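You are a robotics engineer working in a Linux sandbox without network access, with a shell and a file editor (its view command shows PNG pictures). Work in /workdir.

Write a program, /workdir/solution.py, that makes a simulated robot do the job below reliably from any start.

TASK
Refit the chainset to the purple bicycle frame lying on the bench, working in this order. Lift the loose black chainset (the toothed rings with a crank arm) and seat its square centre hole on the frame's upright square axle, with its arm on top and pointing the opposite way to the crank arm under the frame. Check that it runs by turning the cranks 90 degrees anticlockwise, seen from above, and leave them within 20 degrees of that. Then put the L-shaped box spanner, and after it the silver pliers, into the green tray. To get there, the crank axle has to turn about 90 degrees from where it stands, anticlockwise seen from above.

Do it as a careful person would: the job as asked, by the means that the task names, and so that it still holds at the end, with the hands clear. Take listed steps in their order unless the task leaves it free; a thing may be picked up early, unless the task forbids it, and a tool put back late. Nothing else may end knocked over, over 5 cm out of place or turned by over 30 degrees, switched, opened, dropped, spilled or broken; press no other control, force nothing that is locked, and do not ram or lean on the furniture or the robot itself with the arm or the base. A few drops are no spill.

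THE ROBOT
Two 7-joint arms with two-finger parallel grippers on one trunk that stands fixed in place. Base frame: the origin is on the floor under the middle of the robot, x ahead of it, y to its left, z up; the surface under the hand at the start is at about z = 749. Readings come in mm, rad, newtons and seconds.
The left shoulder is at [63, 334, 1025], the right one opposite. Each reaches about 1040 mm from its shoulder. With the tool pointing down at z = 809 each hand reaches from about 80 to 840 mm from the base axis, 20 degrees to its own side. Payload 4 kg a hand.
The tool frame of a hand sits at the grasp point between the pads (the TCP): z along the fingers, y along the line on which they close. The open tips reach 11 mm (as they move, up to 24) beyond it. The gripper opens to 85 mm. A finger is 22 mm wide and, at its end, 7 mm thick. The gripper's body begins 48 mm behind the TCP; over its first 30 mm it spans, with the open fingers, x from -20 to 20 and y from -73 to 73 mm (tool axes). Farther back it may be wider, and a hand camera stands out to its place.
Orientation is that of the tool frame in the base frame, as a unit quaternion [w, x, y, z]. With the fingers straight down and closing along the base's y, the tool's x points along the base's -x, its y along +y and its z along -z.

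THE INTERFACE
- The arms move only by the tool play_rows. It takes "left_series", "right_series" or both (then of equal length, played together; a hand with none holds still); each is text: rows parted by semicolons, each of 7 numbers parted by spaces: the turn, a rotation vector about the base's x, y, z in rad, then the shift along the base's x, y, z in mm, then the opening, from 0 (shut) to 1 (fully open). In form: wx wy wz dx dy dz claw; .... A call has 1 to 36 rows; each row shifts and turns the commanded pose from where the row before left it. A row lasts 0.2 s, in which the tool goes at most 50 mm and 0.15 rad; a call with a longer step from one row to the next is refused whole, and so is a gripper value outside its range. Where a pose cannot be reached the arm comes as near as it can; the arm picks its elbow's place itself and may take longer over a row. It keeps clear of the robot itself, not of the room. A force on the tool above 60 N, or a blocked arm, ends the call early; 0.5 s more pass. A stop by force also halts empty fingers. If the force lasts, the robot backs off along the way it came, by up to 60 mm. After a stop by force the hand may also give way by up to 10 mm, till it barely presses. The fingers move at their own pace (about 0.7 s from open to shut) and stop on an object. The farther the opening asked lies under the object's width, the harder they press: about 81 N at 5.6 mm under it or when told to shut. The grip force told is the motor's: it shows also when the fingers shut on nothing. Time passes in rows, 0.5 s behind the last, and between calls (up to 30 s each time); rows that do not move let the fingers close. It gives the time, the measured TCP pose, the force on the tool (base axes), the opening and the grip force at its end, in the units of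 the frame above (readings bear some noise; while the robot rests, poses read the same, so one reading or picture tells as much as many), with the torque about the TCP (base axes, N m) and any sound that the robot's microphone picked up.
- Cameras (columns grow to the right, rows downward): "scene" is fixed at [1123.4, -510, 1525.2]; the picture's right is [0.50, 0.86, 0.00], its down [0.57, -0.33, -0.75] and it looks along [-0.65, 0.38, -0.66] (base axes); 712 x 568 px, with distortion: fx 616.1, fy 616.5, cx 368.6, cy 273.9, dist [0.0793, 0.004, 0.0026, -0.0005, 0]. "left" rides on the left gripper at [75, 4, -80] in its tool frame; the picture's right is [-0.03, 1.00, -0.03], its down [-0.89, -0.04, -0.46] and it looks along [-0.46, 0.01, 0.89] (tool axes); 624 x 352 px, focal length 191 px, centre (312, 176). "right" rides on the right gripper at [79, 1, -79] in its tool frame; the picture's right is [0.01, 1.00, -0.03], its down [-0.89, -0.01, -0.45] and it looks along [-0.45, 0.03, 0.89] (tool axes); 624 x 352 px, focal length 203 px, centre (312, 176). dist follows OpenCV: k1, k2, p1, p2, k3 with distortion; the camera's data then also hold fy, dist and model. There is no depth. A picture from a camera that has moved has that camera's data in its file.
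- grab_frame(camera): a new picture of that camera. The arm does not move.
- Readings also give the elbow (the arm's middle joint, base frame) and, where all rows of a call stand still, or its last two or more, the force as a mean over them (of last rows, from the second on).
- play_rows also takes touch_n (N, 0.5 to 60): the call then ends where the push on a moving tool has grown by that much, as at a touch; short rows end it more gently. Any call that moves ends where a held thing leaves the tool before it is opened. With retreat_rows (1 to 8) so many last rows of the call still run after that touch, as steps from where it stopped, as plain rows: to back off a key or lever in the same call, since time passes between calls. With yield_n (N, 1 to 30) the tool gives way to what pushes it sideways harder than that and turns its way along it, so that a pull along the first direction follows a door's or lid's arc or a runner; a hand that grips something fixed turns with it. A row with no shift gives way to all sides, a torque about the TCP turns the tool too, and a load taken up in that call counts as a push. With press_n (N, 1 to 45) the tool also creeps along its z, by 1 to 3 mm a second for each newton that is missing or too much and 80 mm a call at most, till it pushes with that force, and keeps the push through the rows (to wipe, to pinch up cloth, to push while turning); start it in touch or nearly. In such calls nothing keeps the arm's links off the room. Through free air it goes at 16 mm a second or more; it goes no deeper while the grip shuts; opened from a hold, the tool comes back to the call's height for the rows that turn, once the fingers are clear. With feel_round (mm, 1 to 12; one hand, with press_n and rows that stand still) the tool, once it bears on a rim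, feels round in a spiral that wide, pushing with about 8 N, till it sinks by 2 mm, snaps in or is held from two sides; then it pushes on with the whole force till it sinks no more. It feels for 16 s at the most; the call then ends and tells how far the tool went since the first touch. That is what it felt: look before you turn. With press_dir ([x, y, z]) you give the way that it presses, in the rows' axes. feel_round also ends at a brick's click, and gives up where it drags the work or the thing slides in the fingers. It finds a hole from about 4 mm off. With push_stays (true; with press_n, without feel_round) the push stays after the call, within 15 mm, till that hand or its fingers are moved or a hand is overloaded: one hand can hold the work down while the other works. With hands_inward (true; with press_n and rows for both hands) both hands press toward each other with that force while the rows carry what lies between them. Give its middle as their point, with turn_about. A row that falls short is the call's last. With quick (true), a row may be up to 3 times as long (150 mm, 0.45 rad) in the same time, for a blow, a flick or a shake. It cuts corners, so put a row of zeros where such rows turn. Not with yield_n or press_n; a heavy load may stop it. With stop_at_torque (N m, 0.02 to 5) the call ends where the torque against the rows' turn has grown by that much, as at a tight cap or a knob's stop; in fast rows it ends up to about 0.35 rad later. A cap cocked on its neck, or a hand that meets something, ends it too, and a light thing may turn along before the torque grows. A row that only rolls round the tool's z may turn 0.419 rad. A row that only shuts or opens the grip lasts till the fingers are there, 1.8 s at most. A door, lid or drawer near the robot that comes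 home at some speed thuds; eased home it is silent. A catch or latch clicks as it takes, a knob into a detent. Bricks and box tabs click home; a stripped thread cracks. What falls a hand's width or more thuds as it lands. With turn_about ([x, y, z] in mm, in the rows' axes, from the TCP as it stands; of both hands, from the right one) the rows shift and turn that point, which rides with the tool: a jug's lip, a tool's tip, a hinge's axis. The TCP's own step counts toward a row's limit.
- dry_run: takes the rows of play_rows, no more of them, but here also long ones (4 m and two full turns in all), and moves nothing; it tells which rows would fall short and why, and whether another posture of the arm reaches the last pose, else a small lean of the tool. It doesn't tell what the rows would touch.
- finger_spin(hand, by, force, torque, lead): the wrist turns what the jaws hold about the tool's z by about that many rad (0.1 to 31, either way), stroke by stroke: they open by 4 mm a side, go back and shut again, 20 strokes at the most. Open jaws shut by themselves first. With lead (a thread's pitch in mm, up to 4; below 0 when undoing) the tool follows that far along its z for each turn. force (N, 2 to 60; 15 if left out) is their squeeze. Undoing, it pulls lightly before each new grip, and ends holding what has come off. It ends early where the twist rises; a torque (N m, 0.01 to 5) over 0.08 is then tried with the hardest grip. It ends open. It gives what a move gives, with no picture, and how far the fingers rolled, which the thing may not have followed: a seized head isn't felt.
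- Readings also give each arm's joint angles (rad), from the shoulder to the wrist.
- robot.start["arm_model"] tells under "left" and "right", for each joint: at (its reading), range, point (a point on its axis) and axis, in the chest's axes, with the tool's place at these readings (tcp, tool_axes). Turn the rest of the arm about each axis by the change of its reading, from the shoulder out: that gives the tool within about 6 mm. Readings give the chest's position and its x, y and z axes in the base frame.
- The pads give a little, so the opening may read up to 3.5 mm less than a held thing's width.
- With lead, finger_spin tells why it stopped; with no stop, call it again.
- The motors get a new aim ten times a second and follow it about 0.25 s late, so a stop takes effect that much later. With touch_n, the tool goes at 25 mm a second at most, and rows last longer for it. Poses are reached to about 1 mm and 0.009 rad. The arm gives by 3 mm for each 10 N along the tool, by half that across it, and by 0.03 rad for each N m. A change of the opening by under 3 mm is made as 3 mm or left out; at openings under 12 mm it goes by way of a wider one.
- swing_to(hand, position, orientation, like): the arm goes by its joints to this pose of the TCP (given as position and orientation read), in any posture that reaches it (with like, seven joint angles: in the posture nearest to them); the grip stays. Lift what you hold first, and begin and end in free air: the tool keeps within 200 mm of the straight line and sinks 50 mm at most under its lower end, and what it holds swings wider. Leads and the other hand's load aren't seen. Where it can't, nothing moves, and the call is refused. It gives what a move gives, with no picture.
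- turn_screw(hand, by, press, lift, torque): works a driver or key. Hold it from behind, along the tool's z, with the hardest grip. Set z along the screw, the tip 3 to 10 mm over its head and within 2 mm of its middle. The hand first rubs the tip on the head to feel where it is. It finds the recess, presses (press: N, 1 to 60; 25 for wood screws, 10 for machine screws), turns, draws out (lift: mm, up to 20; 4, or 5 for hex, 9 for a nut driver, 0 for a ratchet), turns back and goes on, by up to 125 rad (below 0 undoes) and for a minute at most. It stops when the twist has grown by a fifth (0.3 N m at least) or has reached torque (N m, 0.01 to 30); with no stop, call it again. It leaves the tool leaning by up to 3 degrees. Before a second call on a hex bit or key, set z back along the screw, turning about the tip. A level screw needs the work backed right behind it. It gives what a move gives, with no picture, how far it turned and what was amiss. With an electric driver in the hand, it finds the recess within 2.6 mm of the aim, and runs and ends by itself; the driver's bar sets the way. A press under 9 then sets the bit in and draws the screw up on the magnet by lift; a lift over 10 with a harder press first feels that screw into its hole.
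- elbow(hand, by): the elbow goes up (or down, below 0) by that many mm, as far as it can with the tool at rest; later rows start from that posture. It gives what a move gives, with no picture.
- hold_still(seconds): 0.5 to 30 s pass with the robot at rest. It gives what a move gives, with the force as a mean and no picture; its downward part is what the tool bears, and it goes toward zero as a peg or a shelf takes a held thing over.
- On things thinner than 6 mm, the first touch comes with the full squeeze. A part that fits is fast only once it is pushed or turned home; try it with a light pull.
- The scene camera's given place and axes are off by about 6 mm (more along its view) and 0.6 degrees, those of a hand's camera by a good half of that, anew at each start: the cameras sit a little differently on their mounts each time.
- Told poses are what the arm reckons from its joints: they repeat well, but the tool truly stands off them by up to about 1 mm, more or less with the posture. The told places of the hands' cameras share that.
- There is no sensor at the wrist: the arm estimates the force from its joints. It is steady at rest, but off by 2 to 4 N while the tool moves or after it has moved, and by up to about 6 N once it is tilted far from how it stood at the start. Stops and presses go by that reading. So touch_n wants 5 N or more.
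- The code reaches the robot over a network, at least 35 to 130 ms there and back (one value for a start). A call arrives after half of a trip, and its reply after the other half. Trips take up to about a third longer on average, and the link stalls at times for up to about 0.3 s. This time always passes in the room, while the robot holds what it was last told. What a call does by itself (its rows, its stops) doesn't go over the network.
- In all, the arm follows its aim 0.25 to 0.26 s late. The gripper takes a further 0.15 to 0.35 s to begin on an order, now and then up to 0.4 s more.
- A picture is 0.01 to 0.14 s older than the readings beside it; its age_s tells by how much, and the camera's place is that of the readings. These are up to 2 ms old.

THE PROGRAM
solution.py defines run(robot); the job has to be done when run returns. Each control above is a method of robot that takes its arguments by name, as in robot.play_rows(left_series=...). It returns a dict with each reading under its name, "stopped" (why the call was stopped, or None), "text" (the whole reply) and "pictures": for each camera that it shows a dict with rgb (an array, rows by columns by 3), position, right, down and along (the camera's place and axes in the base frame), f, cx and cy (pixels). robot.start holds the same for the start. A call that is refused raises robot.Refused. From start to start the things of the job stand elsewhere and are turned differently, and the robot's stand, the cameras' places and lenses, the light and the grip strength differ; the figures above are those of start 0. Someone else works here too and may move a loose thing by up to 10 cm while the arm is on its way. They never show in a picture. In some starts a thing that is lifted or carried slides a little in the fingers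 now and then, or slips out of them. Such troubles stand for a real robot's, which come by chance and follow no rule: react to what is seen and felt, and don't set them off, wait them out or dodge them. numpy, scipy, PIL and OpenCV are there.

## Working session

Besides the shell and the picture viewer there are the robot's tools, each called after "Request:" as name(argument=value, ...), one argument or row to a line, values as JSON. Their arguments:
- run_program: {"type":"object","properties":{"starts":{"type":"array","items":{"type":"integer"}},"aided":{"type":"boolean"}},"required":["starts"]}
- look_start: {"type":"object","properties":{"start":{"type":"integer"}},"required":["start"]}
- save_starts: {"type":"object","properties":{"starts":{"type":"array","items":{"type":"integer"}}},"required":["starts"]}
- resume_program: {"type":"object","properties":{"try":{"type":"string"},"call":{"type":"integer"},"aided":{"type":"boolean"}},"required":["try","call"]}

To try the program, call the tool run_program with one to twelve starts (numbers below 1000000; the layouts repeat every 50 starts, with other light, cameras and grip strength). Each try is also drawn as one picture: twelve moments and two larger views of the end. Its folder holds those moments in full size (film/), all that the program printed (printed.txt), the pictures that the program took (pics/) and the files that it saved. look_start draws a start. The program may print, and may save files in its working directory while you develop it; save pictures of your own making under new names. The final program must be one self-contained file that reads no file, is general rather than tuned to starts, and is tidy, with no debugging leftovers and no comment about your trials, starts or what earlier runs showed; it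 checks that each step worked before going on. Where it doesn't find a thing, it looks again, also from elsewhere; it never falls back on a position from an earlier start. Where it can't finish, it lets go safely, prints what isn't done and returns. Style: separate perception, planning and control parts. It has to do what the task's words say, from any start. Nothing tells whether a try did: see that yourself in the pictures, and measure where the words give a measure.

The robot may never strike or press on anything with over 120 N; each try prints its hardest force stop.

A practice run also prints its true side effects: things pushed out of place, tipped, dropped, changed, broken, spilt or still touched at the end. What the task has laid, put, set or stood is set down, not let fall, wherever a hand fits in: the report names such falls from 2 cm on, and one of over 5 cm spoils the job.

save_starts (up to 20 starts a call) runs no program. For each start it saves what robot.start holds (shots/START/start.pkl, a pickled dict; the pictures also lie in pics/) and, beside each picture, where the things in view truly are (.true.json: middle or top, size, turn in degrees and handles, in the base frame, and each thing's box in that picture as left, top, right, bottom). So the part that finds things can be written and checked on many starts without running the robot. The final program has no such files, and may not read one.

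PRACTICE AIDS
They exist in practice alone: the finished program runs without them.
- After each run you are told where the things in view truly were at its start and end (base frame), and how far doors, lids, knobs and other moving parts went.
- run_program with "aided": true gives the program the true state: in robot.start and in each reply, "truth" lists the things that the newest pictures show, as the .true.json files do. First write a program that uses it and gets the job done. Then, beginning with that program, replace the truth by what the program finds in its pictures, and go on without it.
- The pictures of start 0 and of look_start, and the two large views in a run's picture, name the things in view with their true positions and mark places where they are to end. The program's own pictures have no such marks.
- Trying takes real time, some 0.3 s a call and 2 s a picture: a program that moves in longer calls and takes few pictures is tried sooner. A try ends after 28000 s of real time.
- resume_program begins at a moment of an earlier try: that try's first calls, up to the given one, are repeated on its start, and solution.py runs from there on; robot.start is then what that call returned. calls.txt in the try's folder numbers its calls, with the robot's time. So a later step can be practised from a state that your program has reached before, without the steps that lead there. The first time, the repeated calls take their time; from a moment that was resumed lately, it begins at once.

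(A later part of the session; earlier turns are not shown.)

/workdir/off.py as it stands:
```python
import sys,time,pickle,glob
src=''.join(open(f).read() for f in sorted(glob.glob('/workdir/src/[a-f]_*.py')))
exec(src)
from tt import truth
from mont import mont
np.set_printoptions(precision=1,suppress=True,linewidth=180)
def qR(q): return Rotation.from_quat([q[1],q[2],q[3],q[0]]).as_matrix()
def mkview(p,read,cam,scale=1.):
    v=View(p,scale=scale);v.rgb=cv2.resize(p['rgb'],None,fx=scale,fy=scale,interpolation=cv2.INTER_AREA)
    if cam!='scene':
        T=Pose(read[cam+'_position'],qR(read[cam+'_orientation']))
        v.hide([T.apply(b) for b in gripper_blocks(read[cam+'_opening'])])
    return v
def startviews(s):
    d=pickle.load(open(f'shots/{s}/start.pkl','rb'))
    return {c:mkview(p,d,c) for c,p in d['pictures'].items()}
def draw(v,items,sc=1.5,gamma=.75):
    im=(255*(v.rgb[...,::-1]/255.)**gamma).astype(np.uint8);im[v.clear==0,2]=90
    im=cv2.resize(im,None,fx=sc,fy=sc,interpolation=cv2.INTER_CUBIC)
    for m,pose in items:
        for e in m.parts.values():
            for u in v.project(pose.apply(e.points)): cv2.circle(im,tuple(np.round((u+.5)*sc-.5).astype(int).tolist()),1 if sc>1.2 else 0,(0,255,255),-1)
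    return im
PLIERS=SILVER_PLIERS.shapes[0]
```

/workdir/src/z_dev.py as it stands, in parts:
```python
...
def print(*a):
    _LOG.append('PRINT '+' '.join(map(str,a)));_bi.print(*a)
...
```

Request:
run_program(
  starts=[100,116,135],
  aided=true,
)

```text
start 100: the program ran to its end; ended at 199 s after 95 calls; force stops 0; side effects: none; picture: runs/034_start100/film.png
truly, at the start (base frame, mm): crank axle middle [692.0, 42.0, 816.0], turned to -0.4 degrees (shut 0.0, open 360.0); box spanner middle [356.0, -220.0, 762.0], turned -94.0 degrees; tool tray middle [400.0, 300.0, 769.0], turned 100.0 degrees; pliers middle [551.0, -436.0, 754.0], turned 141.0 degrees; crank bolt middle [512.0, 17.0, 761.0], turned -86.0 degrees; chainset middle [628.0, -167.0, 823.0], turned -75.0 degrees; swing arm middle [699.0, 324.0, 852.0], turned to -0.0 degrees (shut 0.0, open 4.0); duct tape middle [646.0, -235.0, 773.0], turned -75.0 degrees
truly, at the end (base frame, mm): crank axle middle [733.0, 84.0, 816.0], turned to 92.3 degrees (shut 0.0, open 360.0); box spanner middle [389.0, 297.0, 766.0], turned -80.0 degrees; tool tray middle [400.0, 300.0, 769.0], turned 100.0 degrees; pliers middle [430.0, 277.0, 758.0], turned -167.0 degrees; derailleur cage middle [486.0, 576.0, 875.0], turned to -0.0 degrees (shut 0.0, open 70.0); pedal middle [525.0, -699.0, 760.0], turned 0.0 degrees; spare pedal middle [368.0, -665.0, 760.0], turned -1.0 degrees; swing arm middle [699.0, 324.0, 852.0], turned to -0.0 degrees (shut 0.0, open 4.0); pedal platform middle [526.0, -754.0, 760.0], turned to 0.0 degrees (shut 0.0, open 360.0); spare pedal platform middle [367.0, -721.0, 760.0], turned to 0.0 degrees (shut 0.0, open 360.0)
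truly, parts that move: crank axle turns from 0 (shut) to 360 (open) degrees: -0.4 at the start, -0.4 to 92.3 on the way, 92.3 at the end; swing arm turns from 0 (shut) to 4 (open) degrees: -0 at the start, -0 to -0 on the way, -0 at the end; pliers handle turns from -6 (shut) to 32 (open) degrees: -0 at the start, -6 to -0 on the way, -6 at the end; pedal platform turns from 0 (shut) to 360 (open) degrees: 0 at the start, 0 to 0 on the way, 0 at the end; spare pedal platform turns from 0 (shut) to 360 (open) degrees: 0 at the start, 0 to 0 on the way, 0 at the end; derailleur cage turns from 0 (shut) to 70 (open) degrees: -0 at the start, -0 to -0 on the way, -0 at the end; ninth length of chain turns from -100 (shut) to 100 (open) degrees: -0 at the start, -0 to -0 on the way, -0 at the end; tenth length of chain turns from -100 (shut) to 100 (open) degrees: -0 at the start, -0 to -0 on the way, -0 at the end
Done: getting the arms ready
Done: seating the chainset
Done: turning the cranks
Done: putting the box spanner into the tray
Done: putting the pliers into the tray

start 116: the program ran to its end; ended at 236 s after 118 calls; force stops 0; side effects: none; picture: runs/034_start116/film.png
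truly, at the start (base frame, mm): crank axle middle [685.0, 73.0, 824.0], turned to 0.0 degrees (shut 0.0, open 360.0); box spanner middle [340.0, -194.0, 769.0], turned -96.0 degrees; tool tray middle [536.0, 273.0, 776.0], turned -17.0 degrees; pliers middle [412.0, -502.0, 761.0], turned 27.0 degrees; crank bolt middle [494.0, 19.0, 768.0], turned -87.0 degrees; chainset middle [602.0, -172.0, 830.0], turned -78.0 degrees; duct tape middle [613.0, -236.0, 780.0], turned -82.0 degrees; swing arm middle [704.0, 354.0, 859.0], turned to -0.0 degrees (shut 0.0, open 4.0)
truly, at the end (base frame, mm): crank axle middle [727.0, 114.0, 823.0], turned to 93.1 degrees (shut 0.0, open 360.0); box spanner middle [513.0, 231.0, 773.0], turned 175.0 degrees; tool tray middle [536.0, 273.0, 776.0], turned -17.0 degrees; pliers middle [500.0, 317.0, 765.0], turned 76.0 degrees; pedal middle [424.0, -684.0, 767.0], turned 53.0 degrees; swing arm middle [704.0, 354.0, 859.0], turned to -0.0 degrees (shut 0.0, open 4.0); pedal platform middle [468.0, -717.0, 767.0], turned to 0.0 degrees (shut 0.0, open 360.0); spare pedal middle [362.0, -683.0, 767.0], turned -2.0 degrees; grease brush middle [621.0, -696.0, 762.0], turned -71.0 degrees; spare pedal platform middle [361.0, -738.0, 767.0], turned to 0.0 degrees (shut 0.0, open 360.0)
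truly, parts that move: crank axle turns from 0 (shut) to 360 (open) degrees: 0 at the start, 0 to 93.1 on the way, 93.1 at the end; swing arm turns from 0 (shut) to 4 (open) degrees: -0 at the start, -0 to -0 on the way, -0 at the end; pliers handle turns from -6 (shut) to 32 (open) degrees: -0 at the start, -6 to 0.1 on the way, -6 at the end; pedal platform turns from 0 (shut) to 360 (open) degrees: 0 at the start, 0 to 0 on the way, 0 at the end; spare pedal platform turns from 0 (shut) to 360 (open) degrees: 0 at the start, 0 to 0 on the way, 0 at the end; ninth length of chain turns from -100 (shut) to 100 (open) degrees: -0 at the start, -0 to -0 on the way, -0 at the end; tenth length of chain turns from -100 (shut) to 100 (open) degrees: -0 at the start, -0 to -0 on the way, -0 at the end; eighth length of chain turns from -100 (shut) to 100 (open) degrees: 0 at the start, 0 to 0 on the way, 0 at the end
Done: getting the arms ready
Done: seating the chainset
Done: turning the cranks
Done: putting the box spanner into the tray
Done: putting the pliers into the tray

start 135: the program ran to its end; ended at 1116 s after 314 calls; force stops 0; side effects: pliers on the floor; picture: runs/034_start135/film.png
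truly, at the start (base frame, mm): crank axle middle [649.0, 168.0, 817.0], turned to 4.5 degrees (shut 0.0, open 360.0); box spanner middle [346.0, -150.0, 762.0], turned -87.0 degrees; tool tray middle [462.0, 270.0, 770.0], turned -158.0 degrees; pliers middle [436.0, -433.0, 755.0], turned -41.0 degrees; crank bolt middle [465.0, 103.0, 761.0], turned -88.0 degrees; chainset middle [599.0, -30.0, 823.0], turned -87.0 degrees; swing arm middle [621.0, 449.0, 853.0], turned to -0.0 degrees (shut 0.0, open 4.0); duct tape middle [605.0, -105.0, 774.0], turned -82.0 degrees
truly, at the end (base frame, mm): crank axle middle [680.0, 218.0, 817.0], turned to 97.4 degrees (shut 0.0, open 360.0); box spanner middle [422.0, 255.0, 766.0], turned -4.0 degrees; tool tray middle [462.0, 270.0, 770.0], turned -158.0 degrees; derailleur cage middle [380.0, 675.0, 875.0], turned to -0.0 degrees (shut 0.0, open 70.0); swing arm middle [620.0, 449.0, 853.0], turned to -0.0 degrees (shut 0.0, open 4.0); pedal middle [566.0, -594.0, 761.0], turned 18.0 degrees; pedal platform middle [582.0, -646.0, 761.0], turned to 0.0 degrees (shut 0.0, open 360.0); spare pedal middle [392.0, -613.0, 761.0], turned -38.0 degrees; spare pedal platform middle [358.0, -657.0, 761.0], turned to 0.0 degrees (shut 0.0, open 360.0); grease brush middle [680.0, -556.0, 756.0], turned -99.0 degrees; chainset middle [602.0, 198.0, 934.0], turned 14.0 degrees; rack bolt middle [490.0, -778.0, 758.0], turned -81.0 degrees; rack bolt middle [533.0, -777.0, 758.0], turned -69.0 degrees; second length of chain middle [705.0, 614.0, 754.0], turned to -0.0 degrees (shut -100.0, open 100.0)
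truly, parts that move: crank axle turns from 0 (shut) to 360 (open) degrees: 4.5 at the start, 4.5 to 97.7 on the way, 97.4 at the end; swing arm turns from 0 (shut) to 4 (open) degrees: -0 at the start, -0 to -0 on the way, -0 at the end; pedal platform turns from 0 (shut) to 360 (open) degrees: 0 at the start, 0 to 0 on the way, 0 at the end; pliers handle turns from -6 (shut) to 32 (open) degrees: -0 at the start, -6 to 31.7 on the way, 31.7 at the end; spare pedal platform turns from 0 (shut) to 360 (open) degrees: 0 at the start, 0 to 0 on the way, 0 at the end; eighth length of chain turns from -100 (shut) to 100 (open) degrees: 0 at the start, 0 to 0 on the way, 0 at the end; seventh length of chain turns from -100 (shut) to 100 (open) degrees: 0 at the start, 0 to 0 on the way, 0 at the end; sixth length of chain turns from -100 (shut) to 100 (open) degrees: -0 at the start, -0 to -0 on the way, -0 at the end
Done: getting the arms ready
Done: seating the chainset
Done: turning the cranks
Done: putting the box spanner into the tray
Setback: the left arm stopped: stopped in row 4 (left hand): the held thing left the tool; the commanded pose is now the measured one
Setback: the left arm stopped: stopped in row 11 (left hand): the held thing left the tool; the commanded pose is now the measured one
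Setback: the fingers met something on the way down
Setback: the pliers is nowhere to be seen
Setback: the pliers is no longer where it was seen
Setback: the pliers is nowhere to be seen
Setback: the pliers is no longer where it was seen
Setback: the pliers is no longer where it was seen
Setback: the pliers is no longer where it was seen
Setback: the pliers is nowhere to be seen
Setback: the pliers is no longer where it was seen
Setback: the pliers is nowhere to be seen
NOT done: putting the pliers into the tray
```

```bash
cd /workdir; n=$(grep -n "Done: putting the box" runs/034_start135/log.txt | cut -d: -f1); sed -n "$n,$((n+135))p" runs/034_start135/log.txt | grep -v plan_tray | cut -c1-175 | sed 's/ q\[[^]]*\]//'
```

```text
PRINT Done: putting the box spanner into the tray
75 t149 play_ r n31  (498.9 -560.3 1149.8 y0.2 t0.2) op85.2 F[-0.7, 0.4, -0.2]  
76 t151 play_ l n8  (467.7 335.6 1129.6 y0.1 t0.1) op85.2 F[1.7, -1.0, 1.1]  
77 grab_frame {'camera': 'left'}
    see_tray -> (468.2 275.0 752.7 y21.8 t0.0) s=0.97  0.2s
78 grab_frame {'camera': 'right'}
    see_tool -> (461.2 -409.5 752.7 y43.6 t0.0) s=0.94  0.5s
79 t155 play_ l n8  (500.4 560.3 1150.8 y0.1 t0.1) op85.2 F[1.3, -1.7, 0.4]  
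80 t158 play_ r n14  (480.7 -88.3 1082.6 y0.2 t0.1) op85.2 F[-0.1, 1.5, 0.5]  
81 grab_frame {'camera': 'right'}
    see_clutter -> [[ 228. -408.  756.    6.]  [ 228. -396.  0.0s
    plan_handover_place -> (420.0 -180.0 752.7 y-90.0 t0.0)  0.6s
82 t163 play_ r n15  (461.7 -407.9 837.8 y43.2 t0.3) op85.2 F[-1.0, 0.8, 0.6]  
83 grab_frame {'camera': 'right'}
    see_tool_closely -> (461.6 -404.8 752.7 y44.2 t0.0) s=0.95  0.1s
84 t164 play_ r n2  (447.7 -419.3 823.2 y44.2 t0.3) op85.2 F[0.9, 0.8, 2.0]  
85 t165 play_ r n2  (447.8 -419.2 823.5 y44.2 t0.2) op42.4 F[0.9, 0.8, 2.0]  
86 t170 play_ r n30 {'touch_n': 6} (446.5 -418.0 771.5 y44.4 t0.1) op42.4 F[-0.6, -0.3, 0.5] stopped in row 18 (right hand): the force on  
87 t170 play_ r n1  (446.5 -418.1 774.9 y44.4 t0.3) op42.4 F[0.5, 0.8, -0.4]  
88 t172 play_ r n2  (446.9 -418.2 775.1 y44.4 t0.3) op23.2 F[1.0, 0.0, 0.0]  
89 t177 play_ r n23  (419.6 -159.0 868.4 y-90.0 t0.3) op23.2 F[0.3, 0.9, -3.2]  
90 t178 play_ r n3  (419.9 -160.8 832.5 y-89.8 t0.3) op23.2 F[0.1, 1.0, -2.0]  
91 t183 play_ r n32 {'touch_n': 8} (419.8 -159.6 775.3 y-89.9 t0.3) op23.2 F[-0.5, 0.2, -2.6] stopped in row 20 (right hand): the force on  
92 t184 play_ r n2  (419.9 -159.5 775.4 y-89.9 t0.3) op39.6 F[-0.5, 0.6, 0.5]  
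93 t186 play_ r n4  (420.1 -159.6 865.8 y-89.9 t0.3) op39.6 F[-0.6, 0.6, -0.8]  
94 t188 play_ r n2  (420.1 -159.6 865.6 y-89.9 t0.3) op84.8 F[-0.6, 0.6, -0.8]  
95 grab_frame {'camera': 'right'}
    see_tool_closely -> (421.1 -177.8 752.7 y-89.7 t0.0) s=0.95  0.1s
96 t193 play_ r n20  (500.0 -560.9 1148.7 y-0.5 t0.2) op84.8 F[-0.3, 0.5, -0.8]  
97 t199 play_ l n24  (420.4 -136.2 837.1 y90.3 t0.2) op85.2 F[-0.1, -0.7, 1.9]  
98 grab_frame {'camera': 'left'}
    see_tool_closely -> (419.3 -172.8 752.7 y-90.0 t0.0) s=0.96  0.1s
99 t200 play_ l n2  (418.9 -153.1 823.6 y90.3 t0.2) op85.2 F[0.8, 0.6, 1.8]  
100 t202 play_ l n2  (418.8 -152.3 823.2 y90.2 t0.4) op42.0 F[1.8, -1.2, -0.3]  
101 t206 play_ l n30 {'touch_n': 6} (419.7 -153.3 772.1 y89.8 t0.1) op42.0 F[0.5, -1.5, 2.5] stopped in row 18 (left hand): the force on t 
102 t206 play_ l n1  (419.8 -153.3 775.4 y89.8 t0.1) op42.0 F[1.2, 0.0, -1.5]  
103 t208 play_ l n2  (419.7 -153.2 775.2 y89.7 t0.3) op17.2 F[1.1, 0.1, -1.4]  
104 t210 play_ l n24  (420.5 -153.5 836.9 y89.8 t0.1) op0.0 F[0.4, -0.5, -0.7] stopped in row 4 (left hand): the held thing  
PRINT Setback: the left arm stopped: stopped in row 4 (left hand): the held thing left the tool; the commanded pose is now the measured one
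105 t212 play_ l n2  (420.4 -153.4 836.8 y89.7 t0.3) op0.0 F[0.6, -0.4, -0.3]  
106 t213 play_ l n2  (420.4 -153.4 836.7 y89.7 t0.3) op16.1 F[0.6, -0.4, -0.3]  
107 t214 play_ l n4  (420.7 -153.5 927.6 y89.7 t0.1) op16.1 F[0.4, -0.3, 0.1]  
108 t216 play_ l n2  (420.7 -153.4 927.4 y89.7 t0.1) op85.2 F[0.3, -0.3, 0.1]  
109 t217 play_ r n2  (500.1 -560.3 1148.7 y-0.6 t0.3) op84.8 F[-0.1, 0.1, 0.4]  
110 t222 play_ l n18  (466.8 335.7 1129.6 y0.0 t0.3) op85.2 F[1.0, 0.1, -1.3]  
111 grab_frame {'camera': 'left'}
    see_tray -> (468.3 275.0 752.7 y21.8 t0.0) s=0.97  0.2s
112 grab_frame {'camera': 'right'}
    see_tool -> (422.5 -175.5 752.7 y-87.3 t0.0) s=0.84  7.9s
113 t235 play_ l n20  (420.3 -133.4 837.8 y92.8 t0.5) op85.2 F[0.6, 0.3, 0.2]  
114 grab_frame {'camera': 'left'}
    see_tool_closely -> (419.5 -172.2 752.7 y-89.6 t0.0) s=0.96  0.4s
115 t237 play_ l n2  (419.5 -152.8 823.3 y90.5 t0.3) op85.2 F[0.6, 1.3, -0.5]  
116 t239 play_ l n2  (419.5 -152.6 823.2 y90.5 t0.3) op43.2 F[0.5, 1.3, -0.5]  
117 t243 play_ l n30 {'touch_n': 6} (419.5 -153.2 772.1 y90.5 t0.1) op43.2 F[0.7, -1.4, 3.7] stopped in row 17 (left hand): the force on t 
118 t244 play_ l n1  (419.6 -153.0 775.7 y90.5 t0.1) op43.2 F[0.3, -0.8, 1.2]  
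119 t245 play_ l n2  (419.7 -152.9 775.3 y90.6 t0.1) op16.8 F[0.9, -0.6, 1.5]  
120 t249 play_ l n27  (364.8 -5.3 870.9 y90.5 t0.2) op0.0 F[1.4, -2.9, -0.5] stopped in row 11 (left hand): the held thing 
PRINT Setback: the left arm stopped: stopped in row 11 (left hand): the held thing left the tool; the commanded pose is now the measured one
121 t250 play_ l n2  (364.9 -5.2 871.0 y90.5 t0.3) op0.0 F[1.1, -1.7, -0.6]  thud
122 t251 play_ l n2  (364.9 -5.2 870.9 y90.5 t0.3) op16.1 F[1.1, -1.7, -0.6]  
123 t252 play_ l n4  (365.0 -5.0 961.0 y90.5 t0.2) op16.1 F[1.3, -0.4, 0.1]  
124 t254 play_ l n2  (365.0 -5.0 961.0 y90.5 t0.3) op85.2 F[1.3, -0.4, 0.1]  
125 t255 play_ r n2  (500.1 -560.3 1148.7 y-0.6 t0.3) op84.8 F[-0.4, 1.1, -1.1]  
126 t259 play_ l n17  (468.2 334.9 1129.4 y0.1 t0.2) op85.2 F[0.9, -1.3, 1.1]  
127 grab_frame {'camera': 'left'}
    see_tray -> (468.2 275.0 752.7 y21.9 t0.0) s=0.98  0.2s
128 grab_frame {'camera': 'right'}
    rejected (213.1 0.3 752.7 y-82.7 t0.0) s=0.62
    see_tool -> None  7.8s
    rejected (365.4 307.4 755.7 y-167.1 t0.0) s=0.70
    see_tool_in_tray -> None  3.0s
129 t272 play_ l n7  (500.1 148.8 1120.4 y-0.3 t0.1) op85.2 F[1.7, 1.6, 0.2]  
130 grab_frame {'camera': 'left'}
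    rejected (649.8 523.4 752.7 y174.0 t0.0) s=0.59
    see_tool -> None  7.9s
    rejected (467.8 349.0 755.7 y-146.3 t0.0) s=0.43
    see_tool_in_tray -> None  3.1s
131 t287 play_ l n12  (499.9 561.0 1149.8 y0.1 t0.1) op85.2 F[0.6, -0.3, 0.4]  
132 t289 play_ r n10  (449.8 -249.9 1060.0 y0.0 t0.2) op84.8 F[0.9, 1.2, -0.3]  
133 grab_frame {'camera': 'right'}
    rejected (335.9 299.5 752.7 y-166.4 t0.0) s=0.66
    see_tool -> None  7.7s
    rejected (545.1 385.6 755.7 y37.8 t0.0) s=0.61
    see_tool_in_tray -> None  3.0s
134 t303 play_ r n8  (620.1 -400.5 1080.5 y0.3 t20.1) op84.8 F[-0.9, 0.2, -0.1]  
135 grab_frame {'camera': 'right'}
    see_tool -> (357.6 309.6 752.7 y-173.4 t0.0) s=0.71  7.8s
136 t313 play_ r n8  (499.7 -559.8 1149.7 y0.0 t0.1) op84.8 F[0.9, 0.7, -0.2]  
137 t317 play_ l n14  (398.3 314.0 838.4 y6.5 t0.1) op85.2 F[1.3, -1.2, 0.3]  
138 grab_frame {'camera': 'left'}
    rejected (358.1 336.5 752.7 y-164.5 t0.0) s=0.53
    see_tool_closely -> None  1.7s
139 t320 play_ l n4  (400.0 314.6 897.8 y6.7 t0.1) op85.2 F[1.6, 0.0, -1.2]  
140 grab_frame {'camera': 'left'}
    see_tool_closely -> (392.9 237.5 752.7 y173.0 t0.0) s=0.69  1.7s
141 t323 play_ l n4  (412.8 234.5 853.5 y-7.0 t0.2) op85.2 F[1.4, -0.2, 1.6]  
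142 grab_frame {'camera': 'left'}
    see_tool_closely -> (394.2 234.6 752.7 y174.3 t0.0) s=0.67  1.7s
143 t326 play_ l n2  (414.4 233.0 822.7 y-5.8 t0.5) op85.2 F[0.6, 1.1, 2.8]  
144 t327 play_ l n2  (414.3 233.1 822.8 y-5.5 t0.4) op41.5 F[1.6, 1.1, 3.1]  
145 t329 play_ l n30 {'touch_n': 6} (414.8 233.4 818.6 y-5.6 t0.1) op41.5 F[0.7, -0.8, -0.9] stopped in row 3 (left hand): the force on th 
146 t330 play_ l n29 {'touch_n': 10} (417.0 232.0 817.3 y-5.6 t1.2) op41.5 F[1.0, -2.6, -0.4] stopped in row 3 (left hand): the force on th 
PRINT Setback: the fingers met something on the way down
147 t331 play_ l n2  (417.0 231.9 817.3 y-5.6 t1.1) op41.5 F[1.1, -2.6, -0.7]  
148 t332 play_ l n4  (416.6 231.6 907.5 y-5.6 t1.1) op41.5 F[0.4, 0.4, -1.7]  
149 t334 play_ l n2  (416.6 231.7 907.3 y-5.6 t1.0) op85.2 F[0.4, 0.3, -1.8]  
150 t335 play_ r n2  (499.9 -559.6 1149.8 y0.1 t0.2) op84.8 F[0.1, 1.2, -0.2]  
151 t338 play_ l n9  (468.8 336.1 1129.6 y0.0 t0.1) op85.2 F[0.5, -1.4, -1.1]  
152 grab_frame {'camera': 'left'}
    see_tray -> (468.4 275.2 752.7 y21.8 t0.0) s=0.98  0.2s
153 grab_frame {'camera': 'right'}
    rejected (336.1 307.6 752.7 y179.4 t0.0) s=0.63
    see_tool -> None  7.6s
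    rejected (413.3 315.0 755.7 y12.0 t0.0) s=0.66
    see_tool_in_tray -> None  2.9s
154 t351 play_ l n7  (499.7 148.9 1119.9 y-0.1 t0.2) op85.2 F[0.7, -0.9, 2.0]  
155 grab_frame {'camera': 'left'}
    rejected (649.6 523.1 752.7 y173.7 t0.0) s=0.58
    see_tool -> None  7.6s
```

```bash
cd /workdir; cat > tr.py <<'E'
import pickle,sys
d=sys.argv[1]; names=sys.argv[2].split(',')
R=pickle.load(open(f'runs/{d}/rec.pkl','rb'))
last={}
for n,name,k,r in R:
    if isinstance(r,dict) and r.get('truth'):
        t=r['truth']
        items=t if isinstance(t,list) else t.get('things',t)
        for it in items:
            if it.get('name') in names:
                s=str({a:b for a,b in it.items() if a in('middle','turn','turned','turn_deg','size')})
                if last.get(it['name'])!=s: print(n,it['name'],s)
                last[it['name']]=s
E
python3 tr.py 034_start135 pliers,"crank bolt"; for s in 100 116 135; do echo $s; grep -c snap runs/034_start$s/log.txt; python3 tr.py 034_start$s "chainset,crank axle" | tail -4; done
```

```text
0 pliers {'size': [30.0, 190.0, 11.0]}
0 crank bolt {'size': [24.0, 24.0, 23.0]}
100
2
0 crank axle {}
0 chainset {'size': [287.0, 196.0, 51.0]}
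116
1
0 crank axle {}
0 chainset {'size': [287.0, 196.0, 51.0]}
135
2
0 crank axle {}
0 chainset {'size': [287.0, 196.0, 51.0]}
```

```bash
cd /workdir; cat > tr.py <<'E'
import pickle,sys
d=sys.argv[1]; names=sys.argv[2].split(',')
R=pickle.load(open(f'runs/{d}/rec.pkl','rb'))
last={}
for n,name,k,r in R:
    if isinstance(r,dict) and r.get('truth'):
        for it in r['truth']:
            if it.get('name') in names:
                s=str({a:b for a,b in it.items() if a not in('name','size','box','boxes','handles') and 'box' not in a and 'pict' not in a})
                if last.get(it['name'])!=s: print(n,it['name'],s[:170])
                last[it['name']]=s
E
python3 tr.py 034_start135 pliers,"crank bolt"; for s in 100 116 135; do echo $s; grep -n snap runs/034_start$s/log.txt | cut -c1-60; python3 tr.py 034_start$s "chainset" | tail -1;  python3 tr.py 034_start$s "crank axle" | tail -1; done; cat last.py; ls runs/034_start135/pics | head -50 | tr '\n' ' '
```

```text
0 pliers {'centre': [436.0, -433.0, 755.0], 'yaw': -41.0, 'tilt': 0, 'foot_top_z': [749.0, 761.0]}
0 crank bolt {'centre': [465.0, 103.0, 761.0], 'yaw': -88.0, 'tilt': 0, 'foot_top_z': [750.0, 773.0]}
88 pliers {'centre': [436.0, -432.0, 755.0], 'yaw': -41.0, 'tilt': 0, 'foot_top_z': [749.0, 761.0]}
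89 pliers {'centre': [417.0, -142.0, 848.0], 'yaw': -175.0, 'tilt': 0, 'foot_top_z': [842.0, 853.0]}
90 pliers {'centre': [417.0, -144.0, 812.0], 'yaw': -175.0, 'tilt': 1, 'foot_top_z': [805.0, 819.0]}
91 pliers {'centre': [417.0, -143.0, 755.0], 'yaw': -175.0, 'tilt': 0, 'foot_top_z': [749.0, 761.0]}
103 pliers {'centre': [419.0, -143.0, 755.0], 'yaw': -178.0, 'tilt': 0, 'foot_top_z': [749.0, 761.0]}
104 pliers {'centre': [419.0, -142.0, 755.0], 'yaw': -178.0, 'tilt': 0, 'foot_top_z': [749.0, 761.0]}
120 pliers {'centre': [238.0, -68.0, 509.0], 'yaw': 130.0, 'tilt': 76, 'foot_top_z': [415.0, 604.0]}
121 pliers {'centre': [254.0, 34.0, 42.0], 'yaw': -126.0, 'tilt': 155, 'foot_top_z': [3.0, 81.0]}
122 pliers {'centre': [254.0, 34.0, 42.0], 'yaw': -126.0, 'tilt': 155, 'foot_top_z': [4.0, 81.0]}
131 pliers {'centre': [255.0, 34.0, 42.0], 'yaw': -126.0, 'tilt': 155, 'foot_top_z': [4.0, 81.0]}
134 pliers {'centre': [255.0, 34.0, 42.0], 'yaw': -125.0, 'tilt': 155, 'foot_top_z': [4.0, 81.0]}
159 pliers {'centre': [255.0, 34.0, 42.0], 'yaw': -125.0, 'tilt': 155, 'foot_top_z': [4.0, 80.0]}
165 pliers {'centre': [255.0, 35.0, 42.0], 'yaw': -125.0, 'tilt': 155, 'foot_top_z': [4.0, 80.0]}
166 pliers {'centre': [256.0, 35.0, 42.0], 'yaw': -125.0, 'tilt': 155, 'foot_top_z': [4.0, 80.0]}
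170 pliers {'centre': [256.0, 35.0, 42.0], 'yaw': -125.0, 'tilt': 155, 'foot_top_z': [3.0, 80.0]}
180 pliers {'centre': [258.0, 39.0, 40.0], 'yaw': -127.0, 'tilt': 155, 'foot_top_z': [4.0, 77.0]}
181 pliers {'centre': [261.0, 48.0, 38.0], 'yaw': -129.0, 'tilt': 152, 'foot_top_z': [4.0, 72.0]}
192 pliers {'centre': [262.0, 48.0, 38.0], 'yaw': -129.0, 'tilt': 152, 'foot_top_z': [4.0, 72.0]}
194 pliers {'centre': [262.0, 48.0, 38.0], 'yaw': -129.0, 'tilt': 152, 'foot_top_z': [4.0, 71.0]}
199 pliers {'centre': [262.0, 48.0, 37.0], 'yaw': -129.0, 'tilt': 152, 'foot_top_z': [4.0, 71.0]}
201 pliers {'centre': [263.0, 48.0, 37.0], 'yaw': -129.0, 'tilt': 152, 'foot_top_z': [4.0, 71.0]}
206 pliers {'centre': [264.0, 48.0, 37.0], 'yaw': -129.0, 'tilt': 152, 'foot_top_z': [3.0, 70.0]}
224 pliers {'centre': [265.0, 48.0, 36.0], 'yaw': -129.0, 'tilt': 152, 'foot_top_z': [3.0, 70.0]}
228 pliers {'centre': [265.0, 49.0, 36.0], 'yaw': -129.0, 'tilt': 152, 'foot_top_z': [3.0, 70.0]}
232 pliers {'centre': [265.0, 49.0, 36.0], 'yaw': -129.0, 'tilt': 152, 'foot_top_z': [3.0, 69.0]}
239 pliers {'centre': [266.0, 49.0, 36.0], 'yaw': -129.0, 'tilt': 152, 'foot_top_z': [3.0, 69.0]}
248 pliers {'centre': [266.0, 49.0, 36.0], 'yaw': -129.0, 'tilt': 152, 'foot_top_z': [2.0, 69.0]}
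249 pliers {'centre': [267.0, 49.0, 35.0], 'yaw': -129.0, 'tilt': 152, 'foot_top_z': [2.0, 69.0]}
251 pliers {'centre': [267.0, 49.0, 35.0], 'yaw': -129.0, 'tilt': 152, 'foot_top_z': [2.0, 68.0]}
255 pliers {'centre': [268.0, 49.0, 35.0], 'yaw': -129.0, 'tilt': 152, 'foot_top_z': [2.0, 68.0]}
262 pliers {'centre': [268.0, 49.0, 35.0], 'yaw': -128.0, 'tilt': 152, 'foot_top_z': [2.0, 68.0]}
264 pliers {'centre': [269.0, 49.0, 35.0], 'yaw': -128.0, 'tilt': 152, 'foot_top_z': [2.0, 67.0]}
267 pliers {'centre': [269.0, 49.0, 34.0], 'yaw': -128.0, 'tilt': 152, 'foot_top_z': [2.0, 67.0]}
269 pliers {'centre': [269.0, 50.0, 34.0], 'yaw': -128.0, 'tilt': 152, 'foot_top_z': [2.0, 67.0]}
272 pliers {'centre': [270.0, 50.0, 34.0], 'yaw': -128.0, 'tilt': 152, 'foot_top_z': [1.0, 67.0]}
276 pliers {'centre': [270.0, 50.0, 34.0], 'yaw': -128.0, 'tilt': 152, 'foot_top_z': [1.0, 66.0]}
278 pliers {'centre': [271.0, 50.0, 34.0], 'yaw': -128.0, 'tilt': 152, 'foot_top_z': [1.0, 66.0]}
281 pliers {'centre': [271.0, 50.0, 33.0], 'yaw': -128.0, 'tilt': 152, 'foot_top_z': [1.0, 66.0]}
285 pliers {'centre': [272.0, 50.0, 33.0], 'yaw': -128.0, 'tilt': 152, 'foot_top_z': [1.0, 66.0]}
293 pliers {'centre': [272.0, 50.0, 33.0], 'yaw': -128.0, 'tilt': 152, 'foot_top_z': [1.0, 65.0]}
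298 pliers {'centre': [273.0, 50.0, 33.0], 'yaw': -128.0, 'tilt': 151, 'foot_top_z': [1.0, 65.0]}
301 pliers {'centre': [273.0, 51.0, 33.0], 'yaw': -128.0, 'tilt': 151, 'foot_top_z': [0.0, 65.0]}
303 pliers {'centre': [273.0, 51.0, 32.0], 'yaw': -128.0, 'tilt': 151, 'foot_top_z': [0.0, 65.0]}
305 pliers {'centre': [274.0, 51.0, 32.0], 'yaw': -128.0, 'tilt': 151, 'foot_top_z': [0.0, 64.0]}
310 pliers {'centre': [275.0, 51.0, 32.0], 'yaw': -128.0, 'tilt': 151, 'foot_top_z': [0.0, 64.0]}
100
48:37 t73 play_ r n15 {'press_n': 44} (688.1 75.8 955.9 y54.
52:NOTE seated snap [ 0.2 -0.4  1.2]
51 chainset {'centre': [652.0, 80.0, 933.0], 'yaw': 3.0, 'tilt': 0, 'foot_top_z': [907.0, 959.0]}
51 crank axle {'centre': [733.0, 84.0, 816.0], 'moves': 'turns', 'axis': [0.0, 0.0, 1.0], 'pivot': [693.0, 82.0, 865.0], 'now': 92.3, 'shut_open': [0.0, 360.0]}
116
55:42 t82 play_ r n2  (681.4 105.8 962.3 y53.1 t48.3) op52.4
53 chainset {'centre': [647.0, 112.0, 940.0], 'yaw': 1.0, 'tilt': 0, 'foot_top_z': [915.0, 966.0]}
53 crank axle {'centre': [727.0, 114.0, 823.0], 'moves': 'turns', 'axis': [0.0, 0.0, 1.0], 'pivot': [687.0, 113.0, 872.0], 'now': 93.1, 'shut_open': [0.0, 360.0]}
135
45:34 t64 play_ l n15 {'press_n': 44} (636.1 214.2 956.0 y-5
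49:NOTE seated snap [ 0.9 -0.8 -1.1]
148 chainset {'centre': [602.0, 198.0, 934.0], 'yaw': 14.0, 'tilt': 0, 'foot_top_z': [908.0, 960.0]}
147 crank axle {'centre': [680.0, 218.0, 817.0], 'moves': 'turns', 'axis': [0.0, 0.0, 1.0], 'pivot': [641.0, 208.0, 865.0], 'now': 97.4, 'shut_open': [0.0, 360.0]}
import cv2,glob,sys,numpy as np
f=sorted(glob.glob('runs/%03d_start%s/pics/*.png'%(int(sys.argv[1]),sys.argv[2])))
ims=[cv2.imread(f[int(i)]) for i in sys.argv[3:]]
while len(ims)%2: ims.append(ims[0]*0)
cv2.imwrite('v/a.png',np.vstack([np.hstack(ims[i:i+2]) for i in range(0,len(ims),2)]))
000_left.json 000_left.png 000_right.json 000_right.png 000_scene.json 000_scene.png 007_left.json 007_left.png 009_left.json 009_left.png 012_left.json 012_left.png 014_left.json 014_left.png 016_left.json 016_left.png 019_left.json 019_left.png 023_left.json 023_left.png 032_left.json 032_left.png 034_left.json 034_left.png 036_left.json 036_left.png 039_left.json 039_left.png 045_left.json 045_left.png 051_left.json 051_left.png 064_left.json 064_left.png 067_left.json 067_left.png 069_left.json 069_left.png 070_right.json 070_right.png 077_right.json 077_right.png 086_right.json 086_right.png 093_right.json 093_right.png 097_left.json 097_left.png 098_right.json 098_right.png 
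```

View /workdir/runs/034_start135/film.png

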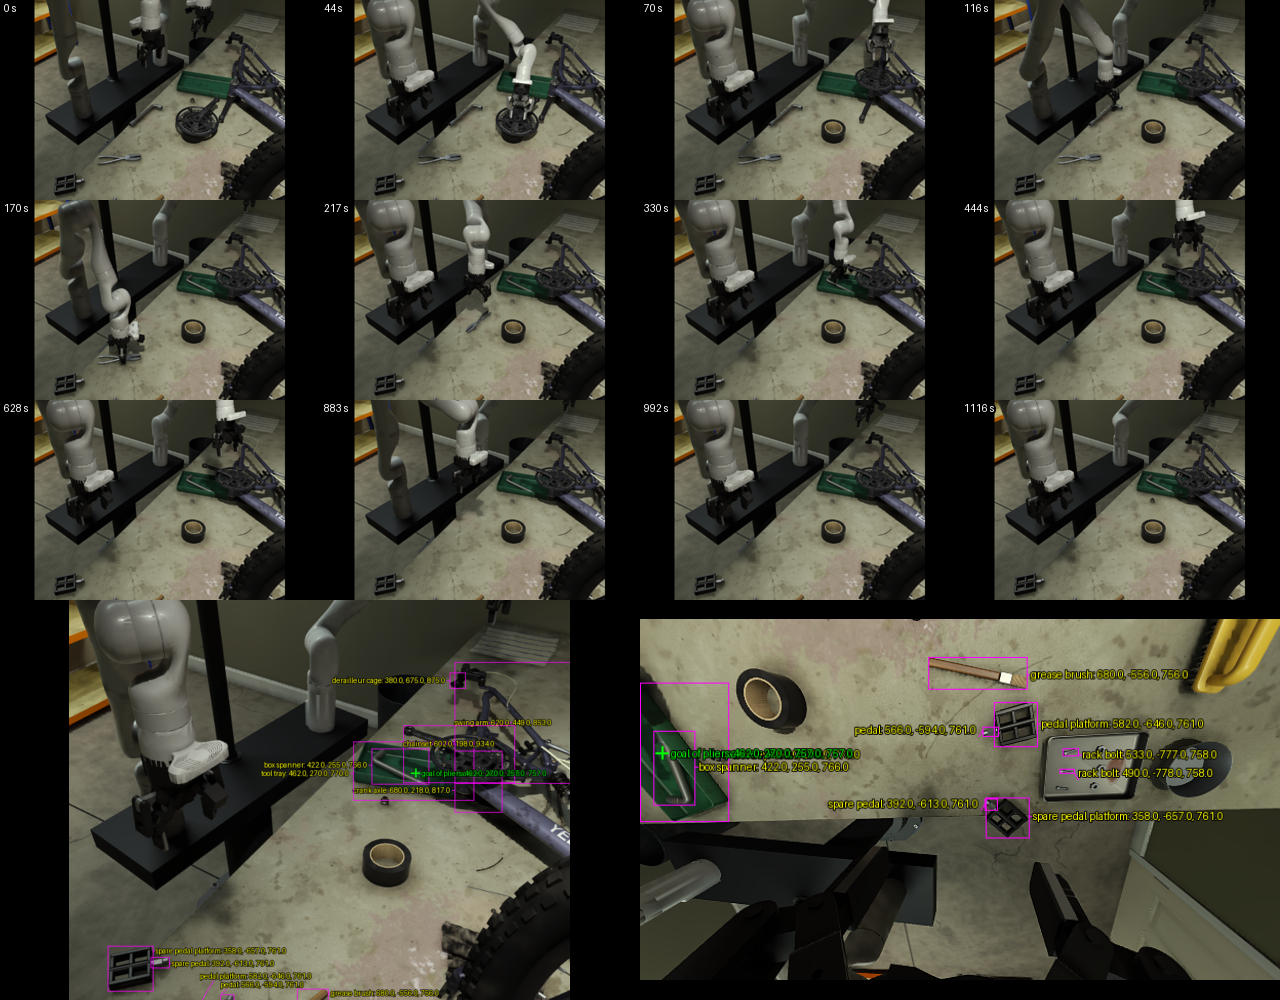

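```bash
cd /workdir; cat slips.py rv.py rt.py; python3 slips.py 26 | tail -70
```

```text
import glob,re,sys
for d in sorted(glob.glob('runs/0*')):
    try: L=open(d+'/log.txt').read().split('\n')
    except: continue
    if len(sys.argv)>1 and int(d[5:8])<int(sys.argv[1]): continue
    kind='C';g=None;n=0
    for i,l in enumerate(L):
        if 'Done: turning' in l: kind='S'
        if 'Done: putting the box' in l: kind='P'
        m=re.match(r'(\d+) t(\d+) play_ (.) n(\d+) .*?\((\S+) (\S+) (\S+) y(\S+) t(\S+)\) op(\S+)',l)
        if m and m.group(4)=='2' and 6<float(m.group(10))<39 and ' n1 ' in L[i-1]: g=m
        if 'held thing' in l and m and g:
            f=lambda m:[float(x) for x in m.groups()[4:8]]
            a,b=f(g),f(m)
            nxt=next((x for x in L[i:] if re.search(r'see_(tool|tool_in_tray|chainset) -> \(',x)),'')
            print(d[5:],kind,'call',m.group(1),'+%d'%(int(m.group(1))-int(g.group(1))),'dt',int(m.group(2))-int(g.group(2)),re.search(r'row \d+',l).group(0),'from',a[:2],'d',[round(y-x) for x,y in zip(a,b)],nxt.strip()[:62])
from off import *
from PIL import Image
import os
class Run:
    def __init__(s,n,st='*'):
        s.dir=glob.glob('runs/%03d_start%s'%(int(n),st))[0];s.rec=pickle.load(open(s.dir+'/rec.pkl','rb'));s.log=open(s.dir+'/log.txt').read().split('\n')
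    def view(s,n,cam=None,scale=1.):
        read={}
        for k,name,a,r in s.rec[:n+1]:
            if isinstance(r,dict): read.update(r)
        cam=cam or a['camera'];p=dict(r['pictures'][cam]);files=[f for f in sorted(glob.glob(s.dir+'/pics/*.png')) if '/000_' not in f];idx=[x[0] for x in s.rec if x[1]=='grab_frame']
        p['rgb']=np.array(Image.open(files[idx.index(n)] if n else f'{s.dir}/pics/000_{cam}.png').convert('RGB'))
        p['position']=np.array(p['position'])+a.get('err',0);v=mkview(p,read,cam,scale);v.read=read;v.truth={t['name']:t for t in read.get('truth',[])}
        if cam!='scene':v.hand=Pose(read[cam+'_position'],qR(read[cam+'_orientation']))
        return v
    def looks(s,what):
        out=[];last=None
        for l in s.log:
            if 'grab_frame' in l:last=int(l.split()[0])
            if l.strip().startswith(what+' ->'):out.append((last,l))
        return out
def ps(V,m,p): return {k:round(float(x),2) for k,x in part_scores(V,m,p).items()}
def fmt(v):
    if isinstance(v,Sighting): return '%s s=%.2f'%(fmt(v.pose),v.score)
    if isinstance(v,Pose): return '(%.1f %.1f %.1f y%.1f t%.1f)'%(*v.p,v.yaw,v.slope)
    return str(v)
import re
def LP(l):
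    m=re.search(r'\((\S+) (\S+) (\S+) y(\S+)',l)
    return m and Pose([float(x) for x in m.groups()[:3]],about_z(float(m.group(4))))
def allruns(*ns): return [(n,int(d.split('start')[1])) for n in ns for d in sorted(glob.glob('runs/%03d_start*'%n))]
def ortho(v,pose,x0,x1,y0,y1,z,sc=2):
    xs,ys=np.arange(x0,x1,1/sc),np.arange(y1,y0,-1/sc)
    g=np.stack(np.meshgrid(xs,ys,[z]),-1)[:,:,0];u=v.project(pose.apply(g)).astype(np.float32)
    return cv2.remap(v.rgb[...,::-1].copy(),u[...,0],u[...,1],cv2.INTER_CUBIC)
from rv import *
class FakeRobot: start={}
def job_of(r):
    fr=LP(r.looks('see_frame')[0][1]);ax=LP(r.looks('see_axle')[0][1])
    job=Job(FakeRobot);job.frame=fr;job.move_seat(ax@HALF_TURN);job.cranks=job.seat@Pose([0,0,0],about_z(92))
    job.tray=LP(r.looks('see_tray')[0][1]).at_height(job.bench)
    return job
if __name__=='__main__':
  ims=[]
  for n,s in allruns(13,15,16,18)[int(sys.argv[1]):int(sys.argv[2])]:
    r=Run(n,s);job=job_of(r);c,l=[x for x in r.looks('see_tool') if LP(x[1])][0];sp=LP(l).at_height(job.bench)
    v=r.view(c);si=best_of(judge([v],m,LP(l)) for m in BOX_SPANNER.shapes)
    job.found['box spanner']=sp
    load=tool_body(si.shape);side,grip,place=job.plan_transfer(BOX_SPANNER,sp,load)
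    if place is None: print(s,'handover');continue
    start=sp@grip
    if hasattr(job,'plan_carry'): route=job.plan_carry(side,start,place.shifted(HOVER*UP)@grip,loaded_hand(load,grip))
    else: route=plan_route(side,start,place.shifted(HOVER*UP)@grip,loaded_hand(load,grip),job.obstacles(),job.bench+np.array([115,290]))
    poses=interpolate(side,[start]+route,30)
    sc=.5;x0,x1,y0,y1=150,800,-400,500
    ct=r.looks('see_tray')[0][0]
    im=ortho(v,Pose([0,0,0]),x0,x1,y0,y1,job.bench,sc);im2=ortho(r.view(ct),Pose([0,0,0]),x0,x1,y0,y1,job.bench,sc);im[:int(450*sc)]=im2[:int(450*sc)]
    px=lambda p:(int((p[0]-x0)*sc),int((y1-p[1])*sc))
    for b in placed(CHAINSET_BODY,job.cranks): cv2.circle(im,px(b),int(b[3]*sc),(0,0,255),1)
    for i,p in enumerate(poses):
        t=p@grip.inverse();q=t.apply([(116,0,0),(-79,0,0),(-79,50 if si.shape is SPANNER else -50,0)])
        if i%2==0: cv2.polylines(im,[np.array([px(a) for a in q])],False,(255,100,0) if i>8 else (0,200,255),1)
        cv2.circle(im,px(p.p),2,(0,255,0),-1)
    nn=job.frame.R[:,0];e=sp.p-35*nn;tt=np.cross(UP,nn);cv2.line(im,px(e-300*tt),px(e+800*tt),(255,0,255),1)
    cv2.putText(im,'%d h%d'%(s,max(p.p[2] for p in poses)-job.bench),(5,15),0,.5,(0,255,255),2)
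    print(s,side,'min depth after row 8',round(min((p.p-e)@nn for p in poses[8:])),'rows',len(poses),'h',round(max(p.p[2] for p in poses)-job.bench))
    ims.append(im)
  while len(ims)%5: ims.append(ims[0]*0)
  cv2.imwrite('v/rt.png',np.vstack([np.hstack(ims[i:i+5]) for i in range(0,len(ims),5)]))
026_start101 P call 102 +1 dt 1 row 4 from [447.6, -105.3] d [0, 1, 70, 0] see_tool -> (439.3 -135.6 757.8 y-118.4 t0.0) s=0.95  2.1s
026_start103 S call 67 +1 dt 3 row 9 from [389.6, -213.4] d [60, 77, 91, 0] see_tool -> (468.5 -213.5 742.2 y-108.5 t0.0) s=0.87  2.4s
026_start110 C call 27 +1 dt 2 row 6 from [604.4, -224.4] d [0, 0, 93, 0] see_chainset -> (596.5 -219.6 833.6 y82.5 t0.5) s=0.96  1.5s
026_start110 P call 177 +2 dt 5 row 3 from [490.2, -507.8] d [-90, 248, 57, 66] see_tool -> (410.5 -287.6 752.2 y-88.3 t0.0) s=0.87  7.4s
026_start110 P call 194 +1 dt 4 row 12 from [405.7, -263.7] d [-43, 185, 96, 41] see_tool -> (369.4 -120.0 752.2 y-8.5 t0.0) s=0.77  7.3s
026_start135 S call 64 +1 dt 3 row 9 from [326.5, -142.8] d [61, 65, 97, 0] see_tool -> (389.6 -137.1 752.9 y-94.5 t0.0) s=0.77  2.7s
026_start135 P call 103 +1 dt 1 row 4 from [446.4, -419.1] d [0, 1, 66, 0] see_tool -> (448.9 -396.8 752.9 y45.6 t0.0) s=0.95  1.1s
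031_start106 S call 70 +1 dt 2 row 5 from [346.7, -170.2] d [66, -1, 61, 0] see_tool -> (373.9 -171.4 761.7 y-98.4 t0.0) s=0.85  2.4s
031_start106 P call 124 +1 dt 3 row 13 from [450.7, -135.9] d [-46, 214, 96, 0] see_tool -> (401.9 45.7 761.7 y39.1 t0.0) s=0.82  7.3s
031_start108 P call 87 +1 dt 1 row 4 from [570.3, -378.9] d [0, -1, 66, 0] see_tool -> (564.3 -400.5 741.8 y-108.5 t0.0) s=0.94  2.0s
031_start112 S call 70 +1 dt 2 row 4 from [327.5, -240.0] d [57, -4, 52, 0] see_tool -> (325.1 -235.7 746.9 y-101.4 t0.0) s=0.85  2.5s
031_start112 P call 129 +1 dt 2 row 6 from [419.9, -240.7] d [0, 9, 92, 1] see_tool -> (416.5 -258.7 746.9 y-91.0 t0.0) s=0.93  2.0s
031_start117 S call 64 +1 dt 2 row 7 from [389.8, -157.0] d [67, 27, 92, -3] see_tool -> (457.9 -158.7 749.7 y-102.8 t0.0) s=0.80  2.4s
032_start125 C call 24 +1 dt 1 row 5 from [658.2, -163.0] d [0, 0, 79, 0] see_chainset -> (660.9 -171.5 821.1 y96.7 t1.2) s=0.95  1.5s
032_start126 P call 122 +1 dt 2 row 4 from [472.6, -337.1] d [0, 0, 64, 0] see_tool -> (471.7 -315.1 749.8 y77.7 t0.0) s=0.87  6.8s
032_start126 P call 142 +1 dt 2 row 9 from [470.5, -341.2] d [0, 44, 86, -26] see_tool -> (473.0 -298.2 749.8 y62.0 t0.0) s=0.87  7.3s
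032_start127 S call 68 +1 dt 2 row 6 from [345.6, -176.2] d [66, 2, 76, 0] see_tool -> (404.1 -173.7 739.4 y-99.9 t0.0) s=0.87  2.2s
032_start127 S call 99 +1 dt 7 row 32 from [458.4, -133.4] d [-46, 225, 90, 206] see_tool -> (407.8 73.3 739.4 y99.8 t0.0) s=0.76  2.2s
032_start127 P call 156 +1 dt 1 row 4 from [468.9, -341.5] d [0, 0, 69, 0] see_tool -> (484.7 -329.0 739.4 y22.1 t0.0) s=0.93  1.0s
032_start127 P call 193 +1 dt 1 row 5 from [429.2, -140.5] d [0, 0, 83, 0] see_tool -> (423.3 -149.5 739.4 y-123.6 t0.0) s=0.93  1.9s
032_start129 P call 124 +1 dt 2 row 4 from [480.0, -220.9] d [0, 0, 65, 0] see_tool -> (480.5 -246.1 758.3 y-90.4 t0.0) s=0.90  6.7s
032_start131 C call 27 +1 dt 1 row 6 from [619.8, -302.5] d [0, 0, 95, 0] see_chainset -> (570.6 -230.7 798.4 y74.0 t22.4) s=0.79  3.4s
032_start131 S call 96 +1 dt 3 row 11 from [327.2, -265.7] d [72, 117, 93, 6] see_tool -> (336.4 -191.5 744.0 y-108.5 t0.0) s=0.77  2.2s
032_start131 S call 112 +1 dt 3 row 13 from [340.9, -185.7] d [84, 170, 93, 24] see_tool -> (439.1 -77.2 744.0 y-71.0 t0.0) s=0.82  2.1s
032_start132 P call 106 +1 dt 3 row 12 from [499.9, -203.9] d [-48, 168, 94, 0] see_tool -> (495.9 -71.5 755.1 y86.2 t0.0) s=0.89  7.0s
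032_start132 P call 122 +1 dt 3 row 10 from [497.2, -93.8] d [-56, 112, 94, 0] see_tool -> (448.1 0.3 755.1 y89.3 t0.0) s=0.88  6.6s
033_start135 P call 104 +1 dt 2 row 6 from [419.5, -157.3] d [0, 3, 94, 0] see_tool -> (421.6 -171.5 752.3 y-101.9 t0.0) s=0.85  7.7s
033_start137 P call 104 +1 dt 2 row 5 from [480.1, -161.9] d [0, 0, 76, 0] see_tool -> (484.5 -182.0 759.7 y-92.3 t0.0) s=0.93  1.1s
033_start153 P call 91 +1 dt 2 row 4 from [606.7, -468.0] d [0, 0, 67, 0] see_tool -> (624.7 -462.4 742.0 y6.0 t0.0) s=0.92  1.0s
033_start159 S call 69 +1 dt 2 row 6 from [265.0, -238.5] d [70, -6, 89, 0] see_tool -> (351.0 -247.8 748.0 y-105.2 t0.0) s=0.89  2.6s
033_start159 S call 85 +1 dt 3 row 10 from [346.5, -247.6] d [10, 127, 94, 0] see_tool -> (355.2 -166.0 748.0 y-108.8 t0.0) s=0.86  2.6s
033_start159 P call 124 +1 dt 4 row 8 from [330.3, -554.1] d [-4, 83, 93, 2] see_tool -> (314.1 -497.2 748.0 y128.6 t0.0) s=0.92  8.2s
033_start160 S call 69 +1 dt 3 row 10 from [291.7, -234.7] d [66, 84, 94, -13] see_tool -> (309.3 -182.0 752.1 y-109.7 t0.0) s=0.78  2.4s
033_start161 P call 89 +1 dt 1 row 4 from [550.8, -338.5] d [0, -1, 66, 0] see_tool -> (565.0 -332.8 746.1 y18.4 t0.0) s=0.95  2.3s
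033_start161 P call 107 +1 dt 2 row 5 from [548.3, -338.2] d [0, 0, 80, 0] see_tool -> (537.9 -305.3 746.1 y27.6 t0.0) s=0.95  2.1s
034_start135 P call 104 +1 dt 2 row 4 from [419.7, -153.2] d [1, 0, 62, 0] see_tool -> (422.5 -175.5 752.7 y-87.3 t0.0) s=0.84  7.9s
034_start135 P call 120 +1 dt 4 row 11 from [419.7, -152.9] d [-55, 148, 96, 0] see_tool -> (357.6 309.6 752.7 y-173.4 t0.0) s=0.71  7.8s
```

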